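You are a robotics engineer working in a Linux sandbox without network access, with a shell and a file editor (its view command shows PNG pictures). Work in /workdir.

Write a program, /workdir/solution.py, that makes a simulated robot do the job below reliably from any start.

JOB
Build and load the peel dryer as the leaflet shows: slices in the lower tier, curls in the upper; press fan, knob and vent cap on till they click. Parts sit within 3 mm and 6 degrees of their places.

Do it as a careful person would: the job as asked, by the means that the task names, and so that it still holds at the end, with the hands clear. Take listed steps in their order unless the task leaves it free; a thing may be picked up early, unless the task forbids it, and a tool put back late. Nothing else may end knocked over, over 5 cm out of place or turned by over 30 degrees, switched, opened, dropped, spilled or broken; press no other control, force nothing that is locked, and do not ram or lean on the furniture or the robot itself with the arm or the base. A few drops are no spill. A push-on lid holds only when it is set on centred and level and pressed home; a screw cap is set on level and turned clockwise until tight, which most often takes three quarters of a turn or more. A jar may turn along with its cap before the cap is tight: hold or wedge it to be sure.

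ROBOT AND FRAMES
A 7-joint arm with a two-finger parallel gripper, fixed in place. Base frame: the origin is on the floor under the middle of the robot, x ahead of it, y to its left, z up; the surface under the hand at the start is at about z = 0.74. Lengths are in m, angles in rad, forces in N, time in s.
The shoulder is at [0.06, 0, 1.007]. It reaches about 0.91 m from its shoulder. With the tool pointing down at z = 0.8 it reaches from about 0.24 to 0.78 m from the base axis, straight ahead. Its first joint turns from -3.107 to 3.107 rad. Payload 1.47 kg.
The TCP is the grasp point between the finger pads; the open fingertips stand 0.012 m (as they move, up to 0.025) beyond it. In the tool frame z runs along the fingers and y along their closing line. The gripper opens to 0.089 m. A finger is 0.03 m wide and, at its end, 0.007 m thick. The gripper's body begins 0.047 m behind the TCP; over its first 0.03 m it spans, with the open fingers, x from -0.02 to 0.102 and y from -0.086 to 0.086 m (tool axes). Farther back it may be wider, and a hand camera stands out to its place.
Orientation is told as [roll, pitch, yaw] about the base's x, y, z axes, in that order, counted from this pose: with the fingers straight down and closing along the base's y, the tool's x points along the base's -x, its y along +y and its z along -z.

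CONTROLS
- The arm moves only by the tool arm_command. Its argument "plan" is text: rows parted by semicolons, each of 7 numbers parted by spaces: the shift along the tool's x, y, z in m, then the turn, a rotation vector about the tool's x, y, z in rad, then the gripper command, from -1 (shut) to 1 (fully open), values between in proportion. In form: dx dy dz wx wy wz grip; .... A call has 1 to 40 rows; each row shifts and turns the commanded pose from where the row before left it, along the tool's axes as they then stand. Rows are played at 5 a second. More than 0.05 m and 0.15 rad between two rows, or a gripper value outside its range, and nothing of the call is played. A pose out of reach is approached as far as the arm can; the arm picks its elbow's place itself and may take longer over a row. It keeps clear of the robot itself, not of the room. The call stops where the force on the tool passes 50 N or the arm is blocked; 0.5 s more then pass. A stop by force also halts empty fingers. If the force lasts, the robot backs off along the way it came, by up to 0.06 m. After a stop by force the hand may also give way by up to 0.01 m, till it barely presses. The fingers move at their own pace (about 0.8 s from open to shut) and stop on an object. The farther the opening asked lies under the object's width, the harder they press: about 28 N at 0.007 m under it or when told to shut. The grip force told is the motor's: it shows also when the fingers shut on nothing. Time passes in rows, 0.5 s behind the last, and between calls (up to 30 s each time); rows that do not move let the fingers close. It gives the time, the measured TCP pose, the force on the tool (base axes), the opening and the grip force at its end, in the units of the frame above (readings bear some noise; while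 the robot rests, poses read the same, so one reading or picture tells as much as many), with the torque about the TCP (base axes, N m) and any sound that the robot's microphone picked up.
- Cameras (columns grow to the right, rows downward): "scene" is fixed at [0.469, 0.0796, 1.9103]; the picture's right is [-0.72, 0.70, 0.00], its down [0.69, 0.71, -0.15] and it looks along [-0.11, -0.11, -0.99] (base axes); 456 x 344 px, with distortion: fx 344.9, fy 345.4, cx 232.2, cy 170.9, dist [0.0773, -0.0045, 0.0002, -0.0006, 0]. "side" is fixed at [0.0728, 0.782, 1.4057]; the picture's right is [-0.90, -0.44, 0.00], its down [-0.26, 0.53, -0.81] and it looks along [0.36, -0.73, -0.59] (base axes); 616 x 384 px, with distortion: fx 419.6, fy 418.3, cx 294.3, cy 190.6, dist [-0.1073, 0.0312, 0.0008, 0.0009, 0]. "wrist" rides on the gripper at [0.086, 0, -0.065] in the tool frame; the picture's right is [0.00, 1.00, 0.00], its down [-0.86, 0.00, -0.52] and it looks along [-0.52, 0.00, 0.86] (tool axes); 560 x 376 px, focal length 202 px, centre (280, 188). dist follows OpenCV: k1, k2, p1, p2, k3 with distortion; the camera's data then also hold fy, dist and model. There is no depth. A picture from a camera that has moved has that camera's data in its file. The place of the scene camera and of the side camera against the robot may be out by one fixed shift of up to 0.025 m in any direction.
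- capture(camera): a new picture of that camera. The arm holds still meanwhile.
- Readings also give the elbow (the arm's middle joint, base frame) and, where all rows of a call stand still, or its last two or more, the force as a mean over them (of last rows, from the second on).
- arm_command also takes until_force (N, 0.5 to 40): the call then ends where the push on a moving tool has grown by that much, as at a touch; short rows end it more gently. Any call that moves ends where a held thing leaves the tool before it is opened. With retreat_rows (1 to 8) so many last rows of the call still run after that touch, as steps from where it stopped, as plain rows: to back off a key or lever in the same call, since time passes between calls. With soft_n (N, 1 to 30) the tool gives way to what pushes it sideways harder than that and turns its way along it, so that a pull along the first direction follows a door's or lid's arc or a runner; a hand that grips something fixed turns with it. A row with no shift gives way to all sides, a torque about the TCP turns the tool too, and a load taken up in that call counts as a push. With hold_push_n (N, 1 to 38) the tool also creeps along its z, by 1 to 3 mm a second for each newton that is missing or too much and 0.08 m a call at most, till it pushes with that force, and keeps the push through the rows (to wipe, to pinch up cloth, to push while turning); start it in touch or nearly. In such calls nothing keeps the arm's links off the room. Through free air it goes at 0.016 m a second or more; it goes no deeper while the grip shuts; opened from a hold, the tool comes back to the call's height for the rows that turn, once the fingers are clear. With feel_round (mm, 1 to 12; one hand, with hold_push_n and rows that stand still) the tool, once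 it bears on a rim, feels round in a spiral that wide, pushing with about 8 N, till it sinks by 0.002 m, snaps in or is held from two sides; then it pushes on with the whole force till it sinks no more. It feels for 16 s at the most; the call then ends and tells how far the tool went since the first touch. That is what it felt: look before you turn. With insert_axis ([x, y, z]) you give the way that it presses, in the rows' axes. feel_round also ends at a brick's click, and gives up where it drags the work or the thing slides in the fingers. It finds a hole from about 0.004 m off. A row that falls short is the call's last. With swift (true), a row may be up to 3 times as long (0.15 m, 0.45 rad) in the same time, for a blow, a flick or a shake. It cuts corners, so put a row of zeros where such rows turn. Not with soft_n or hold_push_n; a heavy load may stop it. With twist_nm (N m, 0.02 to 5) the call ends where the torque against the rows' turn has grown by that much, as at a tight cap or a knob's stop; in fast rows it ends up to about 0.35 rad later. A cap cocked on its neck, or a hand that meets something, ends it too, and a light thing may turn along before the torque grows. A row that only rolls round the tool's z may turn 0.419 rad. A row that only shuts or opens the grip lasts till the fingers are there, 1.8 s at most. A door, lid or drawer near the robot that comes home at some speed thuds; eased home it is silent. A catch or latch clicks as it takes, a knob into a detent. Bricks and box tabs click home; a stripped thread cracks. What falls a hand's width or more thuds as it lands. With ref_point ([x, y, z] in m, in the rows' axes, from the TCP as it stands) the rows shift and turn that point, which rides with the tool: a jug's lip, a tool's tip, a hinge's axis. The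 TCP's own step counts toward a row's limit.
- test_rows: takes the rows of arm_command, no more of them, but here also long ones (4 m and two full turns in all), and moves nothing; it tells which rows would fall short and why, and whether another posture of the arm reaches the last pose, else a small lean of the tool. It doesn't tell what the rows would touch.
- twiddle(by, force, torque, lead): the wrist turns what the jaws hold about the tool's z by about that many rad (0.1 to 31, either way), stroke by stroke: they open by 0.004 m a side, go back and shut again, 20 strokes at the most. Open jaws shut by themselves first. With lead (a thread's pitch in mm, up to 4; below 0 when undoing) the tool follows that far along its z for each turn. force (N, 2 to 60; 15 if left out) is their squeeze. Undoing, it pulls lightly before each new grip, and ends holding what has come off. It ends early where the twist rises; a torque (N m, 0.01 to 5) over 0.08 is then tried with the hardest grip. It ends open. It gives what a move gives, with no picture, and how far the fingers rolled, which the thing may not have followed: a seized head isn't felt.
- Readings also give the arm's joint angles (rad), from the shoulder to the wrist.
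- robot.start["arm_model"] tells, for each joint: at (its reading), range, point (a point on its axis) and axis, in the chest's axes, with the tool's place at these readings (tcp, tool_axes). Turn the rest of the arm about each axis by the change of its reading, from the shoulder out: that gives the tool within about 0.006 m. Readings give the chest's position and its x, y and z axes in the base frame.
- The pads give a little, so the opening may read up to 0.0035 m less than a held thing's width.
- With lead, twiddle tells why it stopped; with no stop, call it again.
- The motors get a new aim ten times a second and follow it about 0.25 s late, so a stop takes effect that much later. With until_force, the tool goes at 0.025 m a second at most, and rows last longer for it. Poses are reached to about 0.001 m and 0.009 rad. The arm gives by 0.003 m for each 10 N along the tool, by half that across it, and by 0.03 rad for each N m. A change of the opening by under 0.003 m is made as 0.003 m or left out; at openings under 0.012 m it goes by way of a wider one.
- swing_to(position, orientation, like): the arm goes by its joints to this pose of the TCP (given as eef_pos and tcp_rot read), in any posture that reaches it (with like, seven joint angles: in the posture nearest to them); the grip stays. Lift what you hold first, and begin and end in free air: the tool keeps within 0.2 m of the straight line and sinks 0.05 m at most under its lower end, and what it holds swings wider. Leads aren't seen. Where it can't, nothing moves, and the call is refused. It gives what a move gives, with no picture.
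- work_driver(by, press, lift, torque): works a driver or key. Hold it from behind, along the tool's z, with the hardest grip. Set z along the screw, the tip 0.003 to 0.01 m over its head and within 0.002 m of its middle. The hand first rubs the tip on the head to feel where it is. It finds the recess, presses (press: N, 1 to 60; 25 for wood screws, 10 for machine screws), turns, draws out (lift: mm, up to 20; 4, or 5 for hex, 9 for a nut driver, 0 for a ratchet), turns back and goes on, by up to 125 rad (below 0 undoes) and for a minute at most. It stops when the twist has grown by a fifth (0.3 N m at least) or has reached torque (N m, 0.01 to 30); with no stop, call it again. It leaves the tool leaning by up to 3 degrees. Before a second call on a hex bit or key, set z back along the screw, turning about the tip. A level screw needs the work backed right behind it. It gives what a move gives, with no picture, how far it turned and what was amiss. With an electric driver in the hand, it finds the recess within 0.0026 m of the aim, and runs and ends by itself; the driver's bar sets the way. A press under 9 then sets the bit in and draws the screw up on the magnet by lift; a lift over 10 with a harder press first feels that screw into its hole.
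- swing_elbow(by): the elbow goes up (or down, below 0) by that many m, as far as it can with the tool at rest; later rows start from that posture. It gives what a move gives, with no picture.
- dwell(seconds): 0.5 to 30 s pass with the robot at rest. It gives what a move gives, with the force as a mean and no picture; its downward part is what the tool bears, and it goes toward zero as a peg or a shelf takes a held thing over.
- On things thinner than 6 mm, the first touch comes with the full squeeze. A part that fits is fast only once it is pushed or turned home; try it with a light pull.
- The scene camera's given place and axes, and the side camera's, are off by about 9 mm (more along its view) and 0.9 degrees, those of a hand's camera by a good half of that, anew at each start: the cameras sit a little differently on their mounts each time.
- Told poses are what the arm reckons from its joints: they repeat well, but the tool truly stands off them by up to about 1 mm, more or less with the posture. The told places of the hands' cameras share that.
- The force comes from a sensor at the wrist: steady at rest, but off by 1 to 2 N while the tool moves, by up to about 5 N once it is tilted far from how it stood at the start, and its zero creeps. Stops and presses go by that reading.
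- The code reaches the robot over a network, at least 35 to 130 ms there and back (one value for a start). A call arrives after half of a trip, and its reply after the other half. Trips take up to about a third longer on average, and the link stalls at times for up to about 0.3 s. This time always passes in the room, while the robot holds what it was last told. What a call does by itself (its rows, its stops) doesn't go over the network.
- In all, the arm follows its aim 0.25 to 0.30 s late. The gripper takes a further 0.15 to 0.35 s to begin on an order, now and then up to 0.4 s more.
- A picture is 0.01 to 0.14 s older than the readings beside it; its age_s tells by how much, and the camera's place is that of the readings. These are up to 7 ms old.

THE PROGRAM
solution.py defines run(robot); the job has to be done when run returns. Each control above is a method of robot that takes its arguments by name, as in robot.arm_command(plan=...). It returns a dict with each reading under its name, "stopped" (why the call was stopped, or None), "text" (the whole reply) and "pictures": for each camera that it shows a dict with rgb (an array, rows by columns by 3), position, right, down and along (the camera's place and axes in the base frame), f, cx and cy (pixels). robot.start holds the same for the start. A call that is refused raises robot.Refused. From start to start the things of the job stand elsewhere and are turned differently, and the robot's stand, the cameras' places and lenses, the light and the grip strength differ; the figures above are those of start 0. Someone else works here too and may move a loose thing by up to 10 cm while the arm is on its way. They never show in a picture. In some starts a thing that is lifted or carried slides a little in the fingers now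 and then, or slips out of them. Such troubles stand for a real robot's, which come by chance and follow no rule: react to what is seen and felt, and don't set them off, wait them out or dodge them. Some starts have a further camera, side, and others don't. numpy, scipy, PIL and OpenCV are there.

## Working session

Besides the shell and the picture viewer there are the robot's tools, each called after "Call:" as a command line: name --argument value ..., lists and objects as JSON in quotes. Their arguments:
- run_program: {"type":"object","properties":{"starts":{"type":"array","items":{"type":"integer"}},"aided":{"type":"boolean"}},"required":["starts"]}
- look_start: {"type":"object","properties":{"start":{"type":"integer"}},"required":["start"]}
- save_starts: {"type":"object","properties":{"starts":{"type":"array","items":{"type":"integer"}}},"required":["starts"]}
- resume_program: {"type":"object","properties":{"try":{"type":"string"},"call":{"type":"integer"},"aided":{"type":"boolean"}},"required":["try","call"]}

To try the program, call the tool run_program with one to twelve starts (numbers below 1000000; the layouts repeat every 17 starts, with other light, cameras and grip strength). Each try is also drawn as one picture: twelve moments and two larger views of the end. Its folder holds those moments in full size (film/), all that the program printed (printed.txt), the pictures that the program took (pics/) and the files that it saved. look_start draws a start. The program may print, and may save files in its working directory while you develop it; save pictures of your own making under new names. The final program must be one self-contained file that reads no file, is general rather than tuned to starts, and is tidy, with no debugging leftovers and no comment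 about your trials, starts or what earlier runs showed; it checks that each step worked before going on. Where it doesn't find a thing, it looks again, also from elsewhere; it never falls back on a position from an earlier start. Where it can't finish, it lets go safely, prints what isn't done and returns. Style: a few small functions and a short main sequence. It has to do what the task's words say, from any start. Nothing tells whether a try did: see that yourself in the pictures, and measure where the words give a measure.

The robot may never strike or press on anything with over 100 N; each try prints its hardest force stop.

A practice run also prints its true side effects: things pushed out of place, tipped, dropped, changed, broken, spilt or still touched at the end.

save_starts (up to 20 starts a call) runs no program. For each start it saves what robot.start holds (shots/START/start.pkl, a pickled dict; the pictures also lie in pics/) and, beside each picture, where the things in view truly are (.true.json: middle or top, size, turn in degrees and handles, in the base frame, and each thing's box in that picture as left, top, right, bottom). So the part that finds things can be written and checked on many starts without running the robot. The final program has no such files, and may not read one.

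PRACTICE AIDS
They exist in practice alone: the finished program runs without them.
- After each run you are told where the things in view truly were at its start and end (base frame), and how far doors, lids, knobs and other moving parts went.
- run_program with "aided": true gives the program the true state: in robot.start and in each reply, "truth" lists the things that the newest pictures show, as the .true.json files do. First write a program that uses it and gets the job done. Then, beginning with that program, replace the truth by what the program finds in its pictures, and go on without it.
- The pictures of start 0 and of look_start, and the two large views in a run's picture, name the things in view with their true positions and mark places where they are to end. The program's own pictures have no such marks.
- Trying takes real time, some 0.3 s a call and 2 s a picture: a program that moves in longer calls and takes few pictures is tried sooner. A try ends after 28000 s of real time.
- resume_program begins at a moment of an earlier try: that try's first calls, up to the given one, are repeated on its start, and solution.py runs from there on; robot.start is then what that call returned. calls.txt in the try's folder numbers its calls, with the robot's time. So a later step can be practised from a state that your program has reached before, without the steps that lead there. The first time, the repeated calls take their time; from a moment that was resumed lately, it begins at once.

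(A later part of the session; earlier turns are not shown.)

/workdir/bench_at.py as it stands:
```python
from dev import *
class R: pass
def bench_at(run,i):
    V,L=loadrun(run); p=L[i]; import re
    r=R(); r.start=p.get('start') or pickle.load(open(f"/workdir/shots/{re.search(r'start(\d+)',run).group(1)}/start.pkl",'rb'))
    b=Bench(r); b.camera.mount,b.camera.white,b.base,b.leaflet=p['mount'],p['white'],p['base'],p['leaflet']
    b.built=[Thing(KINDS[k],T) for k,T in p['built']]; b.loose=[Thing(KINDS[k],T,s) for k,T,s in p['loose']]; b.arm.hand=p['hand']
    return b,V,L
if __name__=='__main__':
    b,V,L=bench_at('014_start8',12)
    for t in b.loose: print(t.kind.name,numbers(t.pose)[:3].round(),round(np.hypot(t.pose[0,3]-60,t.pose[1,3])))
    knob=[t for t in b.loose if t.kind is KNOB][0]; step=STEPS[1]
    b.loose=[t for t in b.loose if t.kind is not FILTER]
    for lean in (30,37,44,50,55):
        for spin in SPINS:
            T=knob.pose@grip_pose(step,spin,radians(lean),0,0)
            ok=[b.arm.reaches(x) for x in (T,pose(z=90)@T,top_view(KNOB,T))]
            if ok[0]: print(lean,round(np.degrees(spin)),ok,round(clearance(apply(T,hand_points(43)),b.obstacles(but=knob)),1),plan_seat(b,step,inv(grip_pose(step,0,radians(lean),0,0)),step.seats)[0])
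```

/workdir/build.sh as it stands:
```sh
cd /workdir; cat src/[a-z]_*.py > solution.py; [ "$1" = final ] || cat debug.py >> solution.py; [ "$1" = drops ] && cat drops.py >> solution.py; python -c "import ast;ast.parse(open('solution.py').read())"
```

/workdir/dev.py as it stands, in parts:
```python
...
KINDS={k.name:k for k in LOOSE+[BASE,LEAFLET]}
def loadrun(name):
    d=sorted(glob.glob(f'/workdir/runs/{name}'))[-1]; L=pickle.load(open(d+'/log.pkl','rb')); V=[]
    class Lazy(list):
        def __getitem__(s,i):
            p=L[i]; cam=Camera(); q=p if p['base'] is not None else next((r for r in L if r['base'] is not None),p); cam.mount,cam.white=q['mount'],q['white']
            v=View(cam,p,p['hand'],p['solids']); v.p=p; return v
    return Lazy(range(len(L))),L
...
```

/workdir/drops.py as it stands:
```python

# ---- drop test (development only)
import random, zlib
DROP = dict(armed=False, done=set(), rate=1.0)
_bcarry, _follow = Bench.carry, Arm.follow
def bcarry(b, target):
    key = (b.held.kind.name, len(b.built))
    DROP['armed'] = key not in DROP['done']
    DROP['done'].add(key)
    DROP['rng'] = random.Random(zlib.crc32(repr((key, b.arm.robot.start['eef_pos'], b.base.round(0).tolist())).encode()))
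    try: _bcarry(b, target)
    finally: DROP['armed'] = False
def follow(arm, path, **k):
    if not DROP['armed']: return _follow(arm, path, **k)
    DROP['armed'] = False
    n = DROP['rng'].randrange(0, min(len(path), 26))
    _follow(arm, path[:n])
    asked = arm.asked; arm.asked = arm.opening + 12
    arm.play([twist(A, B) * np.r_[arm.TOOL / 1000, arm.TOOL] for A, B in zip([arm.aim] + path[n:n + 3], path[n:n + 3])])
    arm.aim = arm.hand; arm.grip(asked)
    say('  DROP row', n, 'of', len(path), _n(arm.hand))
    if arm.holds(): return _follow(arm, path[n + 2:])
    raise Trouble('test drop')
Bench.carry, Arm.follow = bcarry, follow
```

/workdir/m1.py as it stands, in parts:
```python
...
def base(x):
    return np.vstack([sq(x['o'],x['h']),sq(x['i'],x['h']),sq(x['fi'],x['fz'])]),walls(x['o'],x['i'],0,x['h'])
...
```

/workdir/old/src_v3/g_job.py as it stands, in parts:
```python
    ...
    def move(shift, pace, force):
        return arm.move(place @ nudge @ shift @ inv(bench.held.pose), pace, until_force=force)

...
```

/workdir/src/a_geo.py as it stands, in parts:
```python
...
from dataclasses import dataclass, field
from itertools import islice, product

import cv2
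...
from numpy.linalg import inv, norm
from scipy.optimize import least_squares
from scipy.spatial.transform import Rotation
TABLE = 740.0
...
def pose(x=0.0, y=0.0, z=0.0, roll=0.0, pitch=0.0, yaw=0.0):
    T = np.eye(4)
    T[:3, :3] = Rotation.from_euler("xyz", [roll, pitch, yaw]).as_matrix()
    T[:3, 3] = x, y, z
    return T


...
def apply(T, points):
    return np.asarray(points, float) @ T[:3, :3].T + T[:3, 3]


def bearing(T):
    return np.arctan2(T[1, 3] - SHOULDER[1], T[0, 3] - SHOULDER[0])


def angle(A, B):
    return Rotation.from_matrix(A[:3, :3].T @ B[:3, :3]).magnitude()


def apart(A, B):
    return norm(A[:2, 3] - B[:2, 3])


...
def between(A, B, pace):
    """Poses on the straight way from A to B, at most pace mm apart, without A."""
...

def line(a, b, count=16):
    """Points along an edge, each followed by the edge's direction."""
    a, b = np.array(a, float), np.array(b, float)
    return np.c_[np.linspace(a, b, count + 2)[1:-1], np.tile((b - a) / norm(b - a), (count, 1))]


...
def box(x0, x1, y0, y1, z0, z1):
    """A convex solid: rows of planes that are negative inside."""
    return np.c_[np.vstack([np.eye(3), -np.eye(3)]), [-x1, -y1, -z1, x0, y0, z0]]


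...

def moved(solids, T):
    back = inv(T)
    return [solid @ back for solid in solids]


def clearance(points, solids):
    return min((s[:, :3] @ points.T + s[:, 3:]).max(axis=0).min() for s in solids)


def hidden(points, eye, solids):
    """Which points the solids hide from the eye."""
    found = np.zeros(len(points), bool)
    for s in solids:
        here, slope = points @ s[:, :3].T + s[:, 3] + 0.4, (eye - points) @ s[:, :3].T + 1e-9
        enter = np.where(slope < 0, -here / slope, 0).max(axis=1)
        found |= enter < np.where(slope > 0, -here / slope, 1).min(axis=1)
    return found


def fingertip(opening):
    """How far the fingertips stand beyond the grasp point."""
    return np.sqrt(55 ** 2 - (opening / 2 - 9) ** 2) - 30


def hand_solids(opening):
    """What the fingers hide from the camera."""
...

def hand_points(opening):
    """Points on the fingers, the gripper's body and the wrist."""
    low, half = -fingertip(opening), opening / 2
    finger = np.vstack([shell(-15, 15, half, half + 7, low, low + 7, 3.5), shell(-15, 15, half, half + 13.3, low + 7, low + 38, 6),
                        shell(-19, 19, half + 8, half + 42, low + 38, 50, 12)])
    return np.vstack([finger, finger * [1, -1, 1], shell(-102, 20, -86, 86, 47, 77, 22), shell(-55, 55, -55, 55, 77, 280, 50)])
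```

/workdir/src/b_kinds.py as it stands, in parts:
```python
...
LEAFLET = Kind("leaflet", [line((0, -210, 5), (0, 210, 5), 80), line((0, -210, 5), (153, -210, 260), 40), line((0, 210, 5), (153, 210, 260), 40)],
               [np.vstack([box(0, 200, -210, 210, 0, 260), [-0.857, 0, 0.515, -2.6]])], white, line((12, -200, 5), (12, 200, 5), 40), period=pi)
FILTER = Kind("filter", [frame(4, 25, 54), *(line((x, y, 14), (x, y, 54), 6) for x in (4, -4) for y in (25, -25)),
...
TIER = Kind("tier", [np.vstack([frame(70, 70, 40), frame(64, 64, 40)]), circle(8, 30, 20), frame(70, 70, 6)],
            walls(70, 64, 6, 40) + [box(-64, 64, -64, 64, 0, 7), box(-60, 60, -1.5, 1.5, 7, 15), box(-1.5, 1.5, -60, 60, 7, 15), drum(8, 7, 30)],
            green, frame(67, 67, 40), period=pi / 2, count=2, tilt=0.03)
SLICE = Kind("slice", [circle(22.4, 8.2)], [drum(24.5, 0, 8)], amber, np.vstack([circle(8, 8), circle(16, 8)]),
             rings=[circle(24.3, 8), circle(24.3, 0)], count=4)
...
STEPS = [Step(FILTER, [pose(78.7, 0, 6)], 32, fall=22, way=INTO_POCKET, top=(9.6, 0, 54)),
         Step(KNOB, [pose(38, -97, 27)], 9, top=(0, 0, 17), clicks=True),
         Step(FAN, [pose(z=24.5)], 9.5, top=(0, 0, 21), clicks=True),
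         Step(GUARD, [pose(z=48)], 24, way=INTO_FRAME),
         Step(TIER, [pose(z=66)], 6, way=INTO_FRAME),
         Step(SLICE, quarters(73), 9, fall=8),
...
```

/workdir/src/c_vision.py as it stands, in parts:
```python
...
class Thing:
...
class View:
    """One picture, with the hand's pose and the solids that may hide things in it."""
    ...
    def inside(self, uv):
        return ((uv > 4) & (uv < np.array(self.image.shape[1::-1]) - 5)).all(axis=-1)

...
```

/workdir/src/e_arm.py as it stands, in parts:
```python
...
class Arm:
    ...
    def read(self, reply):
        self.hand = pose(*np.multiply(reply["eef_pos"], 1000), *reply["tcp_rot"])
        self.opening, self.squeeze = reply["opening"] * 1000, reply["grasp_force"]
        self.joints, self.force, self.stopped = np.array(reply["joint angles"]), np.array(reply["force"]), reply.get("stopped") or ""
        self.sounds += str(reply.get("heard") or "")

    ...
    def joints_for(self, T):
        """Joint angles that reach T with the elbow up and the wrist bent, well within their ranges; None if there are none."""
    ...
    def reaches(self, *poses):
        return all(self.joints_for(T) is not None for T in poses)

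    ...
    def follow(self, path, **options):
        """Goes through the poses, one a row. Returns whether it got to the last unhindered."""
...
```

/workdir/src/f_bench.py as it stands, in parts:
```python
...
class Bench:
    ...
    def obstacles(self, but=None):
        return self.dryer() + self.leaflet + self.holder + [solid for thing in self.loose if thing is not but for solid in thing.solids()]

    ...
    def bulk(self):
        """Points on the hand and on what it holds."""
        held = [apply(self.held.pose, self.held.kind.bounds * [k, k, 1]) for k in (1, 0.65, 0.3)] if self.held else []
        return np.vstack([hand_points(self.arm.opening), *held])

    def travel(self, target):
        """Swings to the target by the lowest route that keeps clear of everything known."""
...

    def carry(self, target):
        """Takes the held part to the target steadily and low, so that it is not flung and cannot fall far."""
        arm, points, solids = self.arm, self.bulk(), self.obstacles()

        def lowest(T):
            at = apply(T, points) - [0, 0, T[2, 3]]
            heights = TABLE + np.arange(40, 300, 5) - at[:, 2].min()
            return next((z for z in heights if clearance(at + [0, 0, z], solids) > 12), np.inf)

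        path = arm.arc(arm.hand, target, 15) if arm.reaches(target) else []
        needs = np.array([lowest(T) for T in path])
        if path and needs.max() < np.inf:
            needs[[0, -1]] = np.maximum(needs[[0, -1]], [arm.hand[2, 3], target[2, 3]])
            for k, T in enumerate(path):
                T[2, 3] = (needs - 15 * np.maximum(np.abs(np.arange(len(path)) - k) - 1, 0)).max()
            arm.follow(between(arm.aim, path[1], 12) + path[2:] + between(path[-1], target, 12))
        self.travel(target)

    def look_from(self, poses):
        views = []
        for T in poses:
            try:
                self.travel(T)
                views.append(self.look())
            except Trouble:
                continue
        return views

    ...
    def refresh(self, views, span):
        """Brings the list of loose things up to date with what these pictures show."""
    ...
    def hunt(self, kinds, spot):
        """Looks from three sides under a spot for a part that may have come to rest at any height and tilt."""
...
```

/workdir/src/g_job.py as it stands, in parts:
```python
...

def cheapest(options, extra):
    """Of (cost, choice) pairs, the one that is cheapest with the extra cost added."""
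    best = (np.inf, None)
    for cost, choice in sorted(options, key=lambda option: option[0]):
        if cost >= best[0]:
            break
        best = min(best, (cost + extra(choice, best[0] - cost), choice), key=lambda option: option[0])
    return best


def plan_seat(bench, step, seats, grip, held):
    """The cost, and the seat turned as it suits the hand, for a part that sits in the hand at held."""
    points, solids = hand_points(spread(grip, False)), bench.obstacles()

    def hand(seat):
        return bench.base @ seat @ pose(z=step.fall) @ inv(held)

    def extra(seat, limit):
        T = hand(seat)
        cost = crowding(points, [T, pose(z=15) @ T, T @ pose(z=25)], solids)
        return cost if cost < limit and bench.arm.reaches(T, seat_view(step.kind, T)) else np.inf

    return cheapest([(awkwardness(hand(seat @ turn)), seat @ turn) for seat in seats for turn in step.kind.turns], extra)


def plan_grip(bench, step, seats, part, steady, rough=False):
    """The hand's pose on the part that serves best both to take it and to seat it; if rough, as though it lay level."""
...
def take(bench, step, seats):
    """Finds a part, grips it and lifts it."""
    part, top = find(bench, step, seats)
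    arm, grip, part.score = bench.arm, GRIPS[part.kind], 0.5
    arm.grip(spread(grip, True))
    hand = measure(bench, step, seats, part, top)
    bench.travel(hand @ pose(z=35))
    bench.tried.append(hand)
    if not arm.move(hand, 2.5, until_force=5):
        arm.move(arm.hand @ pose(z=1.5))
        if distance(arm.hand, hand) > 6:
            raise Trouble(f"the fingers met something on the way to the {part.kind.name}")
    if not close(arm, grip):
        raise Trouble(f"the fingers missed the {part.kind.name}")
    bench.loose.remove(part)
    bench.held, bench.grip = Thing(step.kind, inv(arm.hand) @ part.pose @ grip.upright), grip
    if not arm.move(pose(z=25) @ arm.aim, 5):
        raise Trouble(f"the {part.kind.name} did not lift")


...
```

View /workdir/start0/pics/000_side.png

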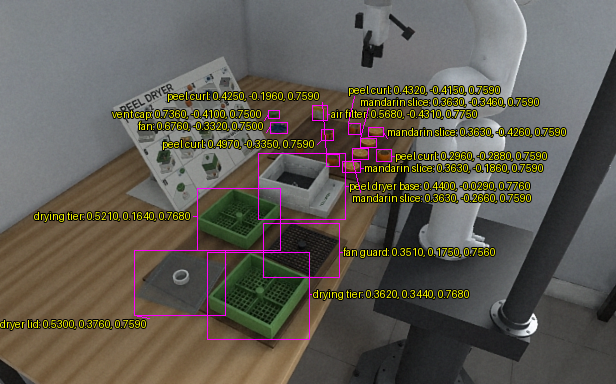

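```bash
cd /workdir && cp -r src old/src_v5 && python - <<'E'
import re
p='src/a_geo.py'; s=open(p).read()
s=s.replace('''    T = np.eye(4)
    T[:3, :3] = Rotation.from_euler("xyz", [roll, pitch, yaw]).as_matrix()
    T[:3, 3] = x, y, z
    return T
''','''    a, b, c, d, e, f = cos(roll), sin(roll), cos(pitch), sin(pitch), cos(yaw), sin(yaw)
    return np.array([[e * c, e * d * b - f * a, e * d * a + f * b, x], [f * c, f * d * b + e * a, f * d * a - e * b, y],
                     [-d, c * b, c * a, z], [0, 0, 0, 1]])
''')
s=s.replace("from itertools import islice, product\n","from functools import cache\nfrom itertools import islice, product\nfrom math import cos, sin\n")
s=s.replace('''    return Rotation.from_matrix(A[:3, :3].T @ B[:3, :3]).magnitude()
''','''    return np.arccos(np.clip(((A[:3, :3] * B[:3, :3]).sum() - 1) / 2, -1, 1))
''')
s=s.replace('''    """A convex solid: rows of planes that are negative inside."""
    return np.c_[np.vstack([np.eye(3), -np.eye(3)]), [-x1, -y1, -z1, x0, y0, z0]]
''','''    """A convex solid: eighteen rows of planes that are negative inside."""
    return np.tile(np.c_[np.vstack([np.eye(3), -np.eye(3)]), [-x1, -y1, -z1, x0, y0, z0]], (3, 1))
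''')
a=s.index("def moved("); b=s.index("def fingertip(")
s=s[:a]+'''def moved(solids, T):
    return list(np.reshape(solids, (-1, 18, 4)) @ inv(T))


def nearby(solids, points, margin):
    """The solids that come within the margin of the box round the points."""
    solids, low, high = np.reshape(solids, (-1, 18, 4)), points.min(axis=0), points.max(axis=0)
    gaps = solids @ np.r_[(low + high) / 2, 1] - np.abs(solids[..., :3]) @ (high - low) / 2
    return solids[gaps.max(axis=1) < margin]


def clearance(points, solids, most=30):
    solids = nearby(solids, points, most).astype(np.float32)
    return (solids[..., :3] @ points.T.astype(np.float32) + solids[..., 3:]).max(axis=1).min(initial=most)


def hidden(points, eye, solids):
    """Which points the solids hide from the eye."""
    solids = nearby(solids, np.vstack([points, eye]), 0)
    here, there = solids[..., :3] @ points.T + solids[..., 3:] + 0.4, solids @ np.r_[eye, 1][:, None] + 0.4
    crossing = here / (here - there + 1e-9)
    return (np.where(there < here, crossing, 0).max(axis=1) < np.where(there >= here, crossing, 1).min(axis=1)).any(axis=0)


'''+s[b:]
s=s.replace('''def hand_points(opening):''','''@cache
def hand_points(opening):''')
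open(p,'w').write(s)
p='src/b_kinds.py'; s=open(p).read()
s=s.replace("[np.vstack([box(0, 200, -210, 210, 0, 260), [-0.857, 0, 0.515, -2.6]])]","[np.vstack([box(0, 200, -210, 210, 0, 260)[1:], [-0.857, 0, 0.515, -2.6]])]")
open(p,'w').write(s)
E
cat > prof.py <<'E'
from bench_at import *
import cProfile,pstats,sys
def prof(name,f,n=9):
    p=cProfile.Profile(); t=time.process_time(); p.enable(); r=f(); p.disable(); print('==',name,round(time.process_time()-t,2))
    st=pstats.Stats(p); rows=sorted(st.stats.items(),key=lambda kv:-kv[1][3])
    print('  ',[(k[2],v[0],round(v[3],2)) for k,v in rows if 'workdir/src' in k[0] and k[2][0]!='<'][:n+5]); return r
b,V,L=bench_at('021_start2',12)
views=[V[i] for i in range(1,6)]
prof('survey',lambda:b.refresh(views,400))
prof('refresh',lambda:b.refresh([V[12]],150))
step=STEPS[5]; part=[t for t in b.loose if t.kind is SLICE][0]
b.built.append(Thing(TIER,pose(z=66)))
h=prof('plan',lambda:plan_grip(b,step,step.seats,part,0,True))
b.arm.swing=lambda T:None; b.arm.follow=lambda *a,**k:None; b.arm.hand=b.arm.aim=h@pose(z=30); b.arm.joints=b.arm.joints_for(b.arm.hand)
T=pose(*b.base[:2,3],TABLE+200,yaw=bearing(b.base)+2)
prof('travel',lambda:b.travel(T))
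prof('carry',lambda:b.carry(T))
b,V,L=bench_at('021_start1',62); b.look_from=lambda poses:[V[i] for i in (62,63,64)]
prof('hunt',lambda:b.hunt((SLICE,),pose(529.9,195.0,799.6)))
E
python - <<'E'
import re
s=open('/workdir/dev.py').read()
s=s.replace("v=View(cam,p,p['hand'],p['solids']); v.p=p; return v","v=View(cam,p,p['hand'],pad(p['solids'])); v.p=p; return v")
s=s.replace("def loadrun(","def pad(S): return [np.resize(x,(18,4)) for x in S]\ndef loadrun(")
open('/workdir/dev.py','w').write(s)
s=open('/workdir/bench_at.py').read()
s=s.replace("p['base'],p['leaflet']","p['base'],pad(p['leaflet'])")
s=s[:s.index("if __name__")]
open('/workdir/bench_at.py','w').write(s)
E
python prof.py; OMP_NUM_THREADS=1 OPENBLAS_NUM_THREADS=1 OPENCV_FOR_THREADS_NUM=1 python prof.py | grep ==
```

```text
== survey 44.3
   [('refresh', 1, 44.17), ('search', 50, 26.68), ('response', 2280, 24.44), ('settle', 70, 17.32), ('fitted', 538, 15.82), ('fit', 538, 15.81), ('marks', 14940, 12.26), ('trace', 16914, 9.88), ('sees', 33097, 4.8), ('project', 187713, 4.13), ('hidden', 33097, 3.72), ('misses', 22596, 2.91), ('sample', 35996, 1.69), ('apply', 375982, 1.58)]
== refresh 1.64
   [('refresh', 1, 1.63), ('search', 10, 0.96), ('response', 456, 0.87), ('settle', 10, 0.63), ('fitted', 76, 0.59), ('fit', 76, 0.59), ('marks', 456, 0.41), ('trace', 536, 0.31), ('sees', 1088, 0.15), ('project', 5908, 0.14), ('misses', 3192, 0.11), ('hidden', 1088, 0.11), ('sample', 1538, 0.08), ('likeness', 80, 0.07)]
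== plan 2.54
   [('plan_grip', 1, 2.54), ('cheapest', 1, 2.43), ('extra', 384, 2.43), ('crowding', 1868, 1.18), ('plan_seat', 16, 1.13), ('clearance', 6600, 1.11), ('reaches', 394, 1.03), ('joints_for', 1418, 1.03), ('extra', 1536, 0.98), ('forward', 5310, 0.77), ('nearby', 6600, 0.63), ('awkwardness', 2592, 0.19), ('numbers', 2593, 0.18), ('cost', 1056, 0.11)]
== travel 0.01
   [('travel', 1, 0.01), ('room', 1, 0.01), ('forward', 30, 0.0), ('arc', 1, 0.0), ('clearance', 25, 0.0), ('nearby', 25, 0.0), ('joints_for', 2, 0.0), ('reaches', 1, 0.0), ('bulk', 1, 0.0), ('hand_points', 1, 0.0), ('shell', 5, 0.0), ('obstacles', 1, 0.0), ('moved', 19, 0.0), ('solids', 18, 0.0)]
== carry 0.06
   [('carry', 1, 0.06), ('clearance', 229, 0.05), ('lowest', 31, 0.04), ('nearby', 229, 0.02), ('forward', 67, 0.01), ('arc', 2, 0.01), ('travel', 1, 0.01), ('room', 1, 0.01), ('joints_for', 4, 0.0), ('between', 2, 0.0), ('twist', 2, 0.0), ('reaches', 2, 0.0), ('obstacles', 2, 0.0), ('moved', 38, 0.0)]
== hunt 9.24
   [('hunt', 1, 9.24), ('trace', 6516, 4.07), ('likeness', 1404, 3.58), ('settle', 16, 3.21), ('fitted', 128, 2.89), ('fit', 128, 2.89), ('support', 1404, 2.81), ('search', 387, 2.66), ('marks', 2304, 2.24), ('sees', 17244, 2.24), ('hidden', 17244, 1.67), ('project', 57906, 1.53), ('response', 1161, 1.15), ('nearby', 17244, 0.83)]
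== survey 46.28
== refresh 1.68
== plan 2.62
== travel 0.01
== carry 0.06
== hunt 9.06
```

```bash
cd /workdir && python - <<'E'
p='src/a_geo.py'; s=open(p).read()
s=s.replace("here / (here - there + 1e-9)","here / (here - there - 1e-9)")
s=s.replace("from scipy.optimize","from scipy.ndimage import maximum_filter1d, minimum_filter1d\nfrom scipy.optimize")
open(p,'w').write(s)
p='src/f_bench.py'; s=open(p).read()
a=s.index("    def carry("); b=s.index("    def look_from(")
s=s[:a]+'''    def carry(self, target):
        """Takes the held part to the target steadily, by the way on which it hangs lowest, so that it cannot fall far."""
        arm, points, solids = self.arm, self.bulk(), self.obstacles()
        arc = arm.arc(arm.hand, target, 15) if arm.reaches(target) else []
        aside = np.cross([0, 0, 1], (target - arm.hand)[:3, 3]) / (apart(target, arm.hand) + 100)

        def lowest(T):
            at = apply(T, points)
            rises = TABLE + np.arange(21, 300, 5) - at[:, 2].min()
            return T[2, 3] + next((rise for rise in rises if clearance(at + [0, 0, rise], solids) > 9), np.inf)

        def way(bow):
            path = [pose(*aside * bow * sin(pi * k / (len(arc) - 1))) @ T for k, T in enumerate(arc)]
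            heights = [lowest(T) for T in path[:-1]] + [max(lowest(target), target[2, 3])]
            for T, height in zip(path, minimum_filter1d(maximum_filter1d(heights, 9), 7)):
                T[2, 3] = height
            return np.mean(heights) + 0.02 * abs(bow), path

        ways = [way(bow) for bow in (0, 60, -60, 120, -120, 190, -190) if arc]
        path = cheapest(ways, lambda path, _: 0 if arm.reaches(*path[1:]) else np.inf)[1]
        if path:
            arm.follow([T for A, B in zip([arm.aim] + path, path + [target]) for T in between(A, B, 20)])
        self.travel(target)

'''+s[b:]
open(p,'w').write(s)
p='src/g_job.py'; s=open(p).read()
a=s.index("def cheapest("); b=s.index("def plan_seat(")
ch=s[a:b]; s=s[:a]+s[b:]
s=s.replace("if not arm.move(pose(z=25) @ arm.aim, 5):","if not arm.move(pose(z=10) @ arm.aim, 5):")
open(p,'w').write(s)
p='src/a_geo.py'; s=open(p).read()
s=s.replace("def line(a, b",ch+"def line(a, b")
open(p,'w').write(s)
E
cat > t5.py <<'E'
from bench_at import *
import sys
for run in ['021_start2','021_start3','021_start5','021_start7']:
    V,L=loadrun(run)
    for i in range(len(L)-1):
        if L[i]['held'] is None and L[i+1]['held']:
            b,_,_=bench_at(run,i+1); k,H=L[i+1]['held']; b.held=Thing(KINDS[k],H); b.arm.opening=L[i+1]['opening']
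            b.arm.hand=b.arm.aim=pose(z=10)@L[i]['hand']@pose(z=-45); b.arm.joints=b.arm.joints_for(b.arm.hand)
            if b.arm.joints is None: print('x'); continue
            P=[]; b.arm.follow=lambda p:P.extend(p); b.travel=lambda T:None
            t=time.time(); b.carry(L[i+1]['hand'])
            print(run[-2:],k,len(P),round(time.time()-t,1),'tilt',max([round(np.degrees(np.arccos(min(1,(T@H)[2,2])))) for T in P],default=-1),[int((T@H)[2,3]-740) for T in P[::2]])
E
python t5.py
```

```text
t2 filter 29 0.2 tilt 0 [21, 21, 31, 36, 31, 21, 21, 21, 21, 21, 21, 46, 59, 87, 87]
t2 knob 28 0.3 tilt 0 [36, 36, 36, 41, 41, 36, 36, 36, 36, 36, 36, 36, 69, 85]
t2 fan 43 0.3 tilt 0 [21, 21, 21, 21, 21, 36, 36, 36, 36, 36, 36, 36, 66, 81, 81, 81, 81, 81, 81, 82, 84, 84]
t2 guard 29 0.4 tilt 0 [21, 21, 21, 21, 21, 21, 46, 56, 71, 86, 86, 86, 114, 128, 128]
t2 tier 41 0.6 tilt 0 [21, 21, 21, 21, 21, 21, 21, 21, 21, 28, 36, 51, 81, 81, 81, 81, 81, 81, 113, 146, 146]
t2 slice 37 0.5 tilt 0 [41, 41, 41, 41, 41, 41, 41, 41, 41, 46, 76, 76, 102, 116, 116, 116, 127, 139, 139]
t2 slice 37 0.5 tilt 0 [41, 41, 41, 41, 41, 41, 41, 41, 41, 41, 41, 76, 102, 116, 116, 116, 127, 139, 139]
t2 slice 29 0.4 tilt 0 [21, 21, 21, 21, 21, 21, 21, 33, 46, 46, 81, 116, 116, 140, 140]
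t2 slice 39 0.7 tilt 0 [31, 31, 31, 31, 21, 21, 21, 21, 21, 33, 46, 46, 76, 76, 102, 116, 116, 116, 139, 139]
t2 tier 31 1.0 tilt 0 [31, 61, 61, 61, 79, 116, 116, 116, 116, 116, 116, 116, 132, 164, 180, 180]
t2 curl 43 1.1 tilt 0 [21, 21, 21, 21, 31, 51, 66, 76, 86, 101, 106, 106, 106, 106, 106, 132, 148, 151, 151, 160, 169, 169]
t2 curl 47 0.8 tilt 0 [21, 21, 21, 21, 21, 21, 21, 21, 21, 21, 57, 76, 76, 76, 76, 76, 76, 76, 94, 132, 151, 160, 169, 169]
t2 curl 40 0.9 tilt 0 [21, 21, 21, 21, 21, 21, 21, 21, 21, 36, 61, 61, 61, 79, 115, 151, 151, 151, 160, 169]
t2 curl 56 1.1 tilt 0 [21, 21, 21, 21, 21, 21, 21, 21, 21, 21, 21, 21, 21, 26, 26, 33, 59, 96, 132, 151, 151, 151, 151, 151, 151, 151, 169, 169]
t2 lid 43 1.3 tilt 0 [21, 21, 21, 21, 21, 21, 21, 21, 21, 36, 66, 100, 134, 151, 151, 151, 151, 151, 151, 182, 214, 214]
t2 cap 82 1.5 tilt 15 [22, 22, 22, 22, 22, 23, 23, 23, 24, 24, 24, 24, 25, 25, 25, 25, 25, 25, 25, 25, 25, 25, 25, 25, 25, 25, 58, 90, 104, 117, 134, 149, 158, 158, 158, 158, 162, 166, 183, 217, 217]
t3 filter 33 0.2 tilt 0 [29, 41, 41, 46, 46, 41, 21, 21, 21, 21, 21, 21, 21, 46, 59, 87, 87]
t3 knob 34 0.3 tilt 0 [29, 41, 41, 41, 41, 41, 41, 41, 36, 36, 36, 41, 41, 41, 41, 71, 86]
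t3 fan 61 0.6 tilt 0 [27, 46, 46, 46, 46, 46, 46, 46, 46, 46, 46, 46, 46, 46, 43, 41, 41, 41, 41, 41, 41, 41, 41, 56, 78, 86, 86, 86, 86, 86, 85]
t3 guard 23 0.4 tilt 0 [35, 69, 86, 86, 86, 86, 86, 86, 86, 100, 128, 128]
t3 tier 31 0.4 tilt 0 [21, 21, 21, 21, 21, 21, 51, 81, 81, 81, 81, 81, 97, 129, 146, 146]
t3 slice 45 0.7 tilt 0 [21, 21, 21, 21, 21, 21, 21, 21, 21, 21, 57, 76, 76, 91, 111, 116, 116, 116, 116, 116, 128, 140, 140]
t3 slice 44 0.4 tilt 0 [21, 21, 21, 21, 21, 21, 21, 21, 46, 46, 46, 46, 46, 46, 51, 83, 116, 116, 116, 116, 140, 140]
t3 slice 38 0.5 tilt 0 [36, 36, 36, 36, 41, 41, 41, 41, 36, 36, 36, 52, 84, 116, 116, 116, 116, 140, 140]
t3 slice 47 0.7 tilt 0 [21, 21, 21, 21, 31, 31, 31, 31, 31, 31, 21, 21, 21, 21, 40, 78, 116, 116, 116, 116, 116, 116, 140, 140]
t3 tier 42 1.1 tilt 0 [31, 31, 31, 31, 31, 31, 31, 38, 56, 61, 79, 116, 116, 116, 116, 116, 116, 116, 148, 180, 180]
t3 curl 53 1.0 tilt 0 [21, 21, 21, 21, 26, 41, 41, 41, 41, 41, 41, 41, 41, 41, 41, 41, 41, 76, 106, 132, 148, 151, 151, 151, 160, 169, 169]
t3 curl 31 0.9 tilt 0 [21, 21, 21, 21, 21, 26, 26, 41, 76, 111, 146, 151, 151, 160, 170, 170]
t3 curl 51 0.9 tilt 0 [21, 21, 21, 21, 21, 21, 21, 21, 21, 21, 21, 21, 21, 57, 76, 76, 76, 76, 76, 94, 132, 151, 151, 160, 169, 169]
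t3 curl 43 2.1 tilt 0 [21, 21, 21, 21, 21, 21, 21, 21, 21, 21, 54, 88, 106, 136, 151, 151, 151, 151, 151, 151, 170, 170]
t3 lid 42 1.2 tilt 0 [21, 21, 21, 21, 21, 21, 21, 21, 21, 21, 51, 83, 117, 151, 151, 151, 151, 151, 166, 198, 214]
t3 cap 36 1.0 tilt 0 [21, 21, 21, 21, 21, 21, 21, 21, 54, 71, 106, 119, 146, 156, 156, 166, 193, 207]
t5 filter 30 0.2 tilt 0 [21, 21, 21, 21, 21, 21, 21, 21, 21, 21, 21, 21, 46, 73, 87]
t5 knob 47 0.3 tilt 0 [21, 21, 21, 21, 21, 36, 41, 41, 41, 41, 41, 41, 41, 41, 41, 41, 41, 41, 41, 41, 41, 71, 87, 87]
t5 fan 0 0.0 tilt -1 []
t5 fan 26 0.3 tilt 0 [48, 86, 86, 61, 61, 61, 61, 61, 61, 61, 61, 84, 84]
t5 guard 30 0.5 tilt 0 [35, 69, 86, 71, 56, 56, 56, 56, 71, 86, 86, 86, 100, 128, 128]
t5 tier 30 0.5 tilt 0 [21, 21, 21, 21, 36, 66, 81, 81, 81, 81, 81, 81, 113, 145, 145]
t5 slice 39 0.6 tilt 0 [31, 31, 31, 31, 31, 31, 31, 31, 31, 46, 76, 76, 102, 116, 116, 116, 116, 128, 140, 140]
t5 slice 36 0.5 tilt 0 [41, 41, 41, 41, 41, 41, 41, 41, 56, 61, 61, 79, 116, 116, 116, 116, 140, 140]
t5 slice 50 0.4 tilt 0 [21, 21, 21, 21, 21, 21, 36, 46, 51, 51, 51, 46, 46, 46, 46, 46, 46, 46, 81, 116, 116, 116, 116, 140, 140]
t5 slice 40 0.8 tilt 0 [21, 21, 21, 21, 21, 36, 51, 51, 51, 51, 51, 51, 76, 76, 106, 116, 116, 116, 128, 140]
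t5 tier 37 0.9 tilt 0 [21, 21, 21, 21, 21, 21, 28, 36, 36, 68, 100, 116, 116, 116, 116, 116, 148, 180, 180]
t5 curl 44 1.1 tilt 0 [21, 21, 21, 21, 21, 31, 51, 61, 76, 96, 106, 111, 111, 111, 111, 136, 151, 151, 151, 151, 170, 170]
t5 curl 57 1.1 tilt 11 [24, 24, 24, 24, 24, 24, 24, 24, 24, 24, 24, 24, 24, 24, 24, 24, 24, 24, 23, 23, 43, 77, 107, 142, 152, 151, 163, 174, 174]
t5 curl 35 1.0 tilt 0 [21, 21, 21, 21, 21, 21, 21, 21, 46, 61, 93, 128, 146, 151, 151, 151, 170, 170]
t5 curl 44 1.7 tilt 0 [21, 21, 21, 21, 21, 21, 21, 21, 21, 33, 61, 91, 106, 136, 151, 151, 151, 151, 151, 151, 160, 169]
t5 lid 39 1.6 tilt 0 [21, 21, 21, 21, 21, 21, 21, 21, 21, 37, 71, 103, 135, 151, 151, 151, 151, 170, 208, 208]
t5 cap 61 1.4 tilt 3 [21, 21, 21, 21, 21, 21, 21, 21, 21, 21, 21, 21, 21, 21, 21, 21, 21, 21, 55, 71, 89, 119, 144, 156, 156, 156, 161, 166, 184, 202, 202]
t7 filter 29 0.2 tilt 0 [21, 21, 21, 21, 21, 21, 21, 21, 41, 41, 41, 41, 60, 88, 88]
t7 knob 0 0.0 tilt -1 []
t7 fan 19 0.3 tilt 0 [34, 71, 71, 81, 81, 81, 81, 81, 83, 83]
t7 guard 30 0.4 tilt 0 [21, 21, 21, 21, 21, 21, 36, 56, 56, 81, 81, 81, 96, 128, 128]
t7 tier 25 0.5 tilt 0 [32, 65, 81, 81, 81, 81, 81, 81, 81, 81, 113, 145, 145]
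t7 slice 37 0.5 tilt 0 [31, 31, 31, 31, 31, 36, 36, 36, 36, 36, 46, 76, 102, 116, 116, 116, 127, 139, 139]
t7 slice 51 0.5 tilt 0 [31, 31, 31, 31, 31, 31, 21, 21, 21, 21, 21, 21, 21, 21, 46, 46, 76, 76, 102, 116, 116, 116, 116, 127, 139, 139]
t7 slice 36 0.6 tilt 0 [21, 21, 21, 21, 31, 31, 31, 31, 31, 38, 46, 46, 61, 91, 116, 116, 127, 139]
t7 slice 60 0.4 tilt 0 [21, 21, 21, 21, 21, 21, 21, 21, 21, 21, 21, 21, 21, 21, 21, 21, 21, 21, 21, 21, 46, 46, 46, 76, 106, 116, 116, 116, 140, 140]
t7 tier 39 0.9 tilt 0 [21, 21, 21, 21, 21, 21, 21, 21, 21, 59, 97, 116, 116, 116, 116, 116, 116, 148, 179, 179]
t7 curl 32 1.3 tilt 0 [36, 76, 76, 76, 76, 76, 76, 76, 76, 91, 106, 132, 151, 151, 170, 170]
t7 curl 45 1.0 tilt 0 [21, 21, 21, 21, 21, 21, 21, 21, 21, 21, 21, 21, 21, 54, 82, 106, 132, 148, 151, 151, 160, 169, 169]
t7 curl 55 1.2 tilt 0 [21, 21, 21, 21, 21, 21, 21, 21, 21, 21, 21, 21, 36, 41, 61, 76, 76, 106, 106, 136, 151, 151, 151, 151, 151, 160, 169, 169]
t7 curl 68 0.8 tilt 0 [21, 21, 21, 21, 21, 21, 21, 21, 21, 21, 21, 21, 21, 21, 21, 21, 21, 21, 21, 21, 21, 21, 21, 21, 21, 54, 71, 82, 106, 136, 151, 151, 169, 169]
t7 lid 41 1.5 tilt 10 [24, 37, 36, 35, 34, 33, 32, 31, 31, 31, 37, 56, 94, 132, 155, 155, 155, 155, 171, 203, 203]
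t7 cap 54 1.4 tilt 2 [21, 21, 21, 21, 21, 21, 21, 21, 21, 21, 21, 21, 21, 21, 55, 79, 96, 121, 146, 156, 156, 156, 156, 161, 178, 202, 202]
```

```bash
cd /workdir && sh build.sh
```

```text
(no output)
```

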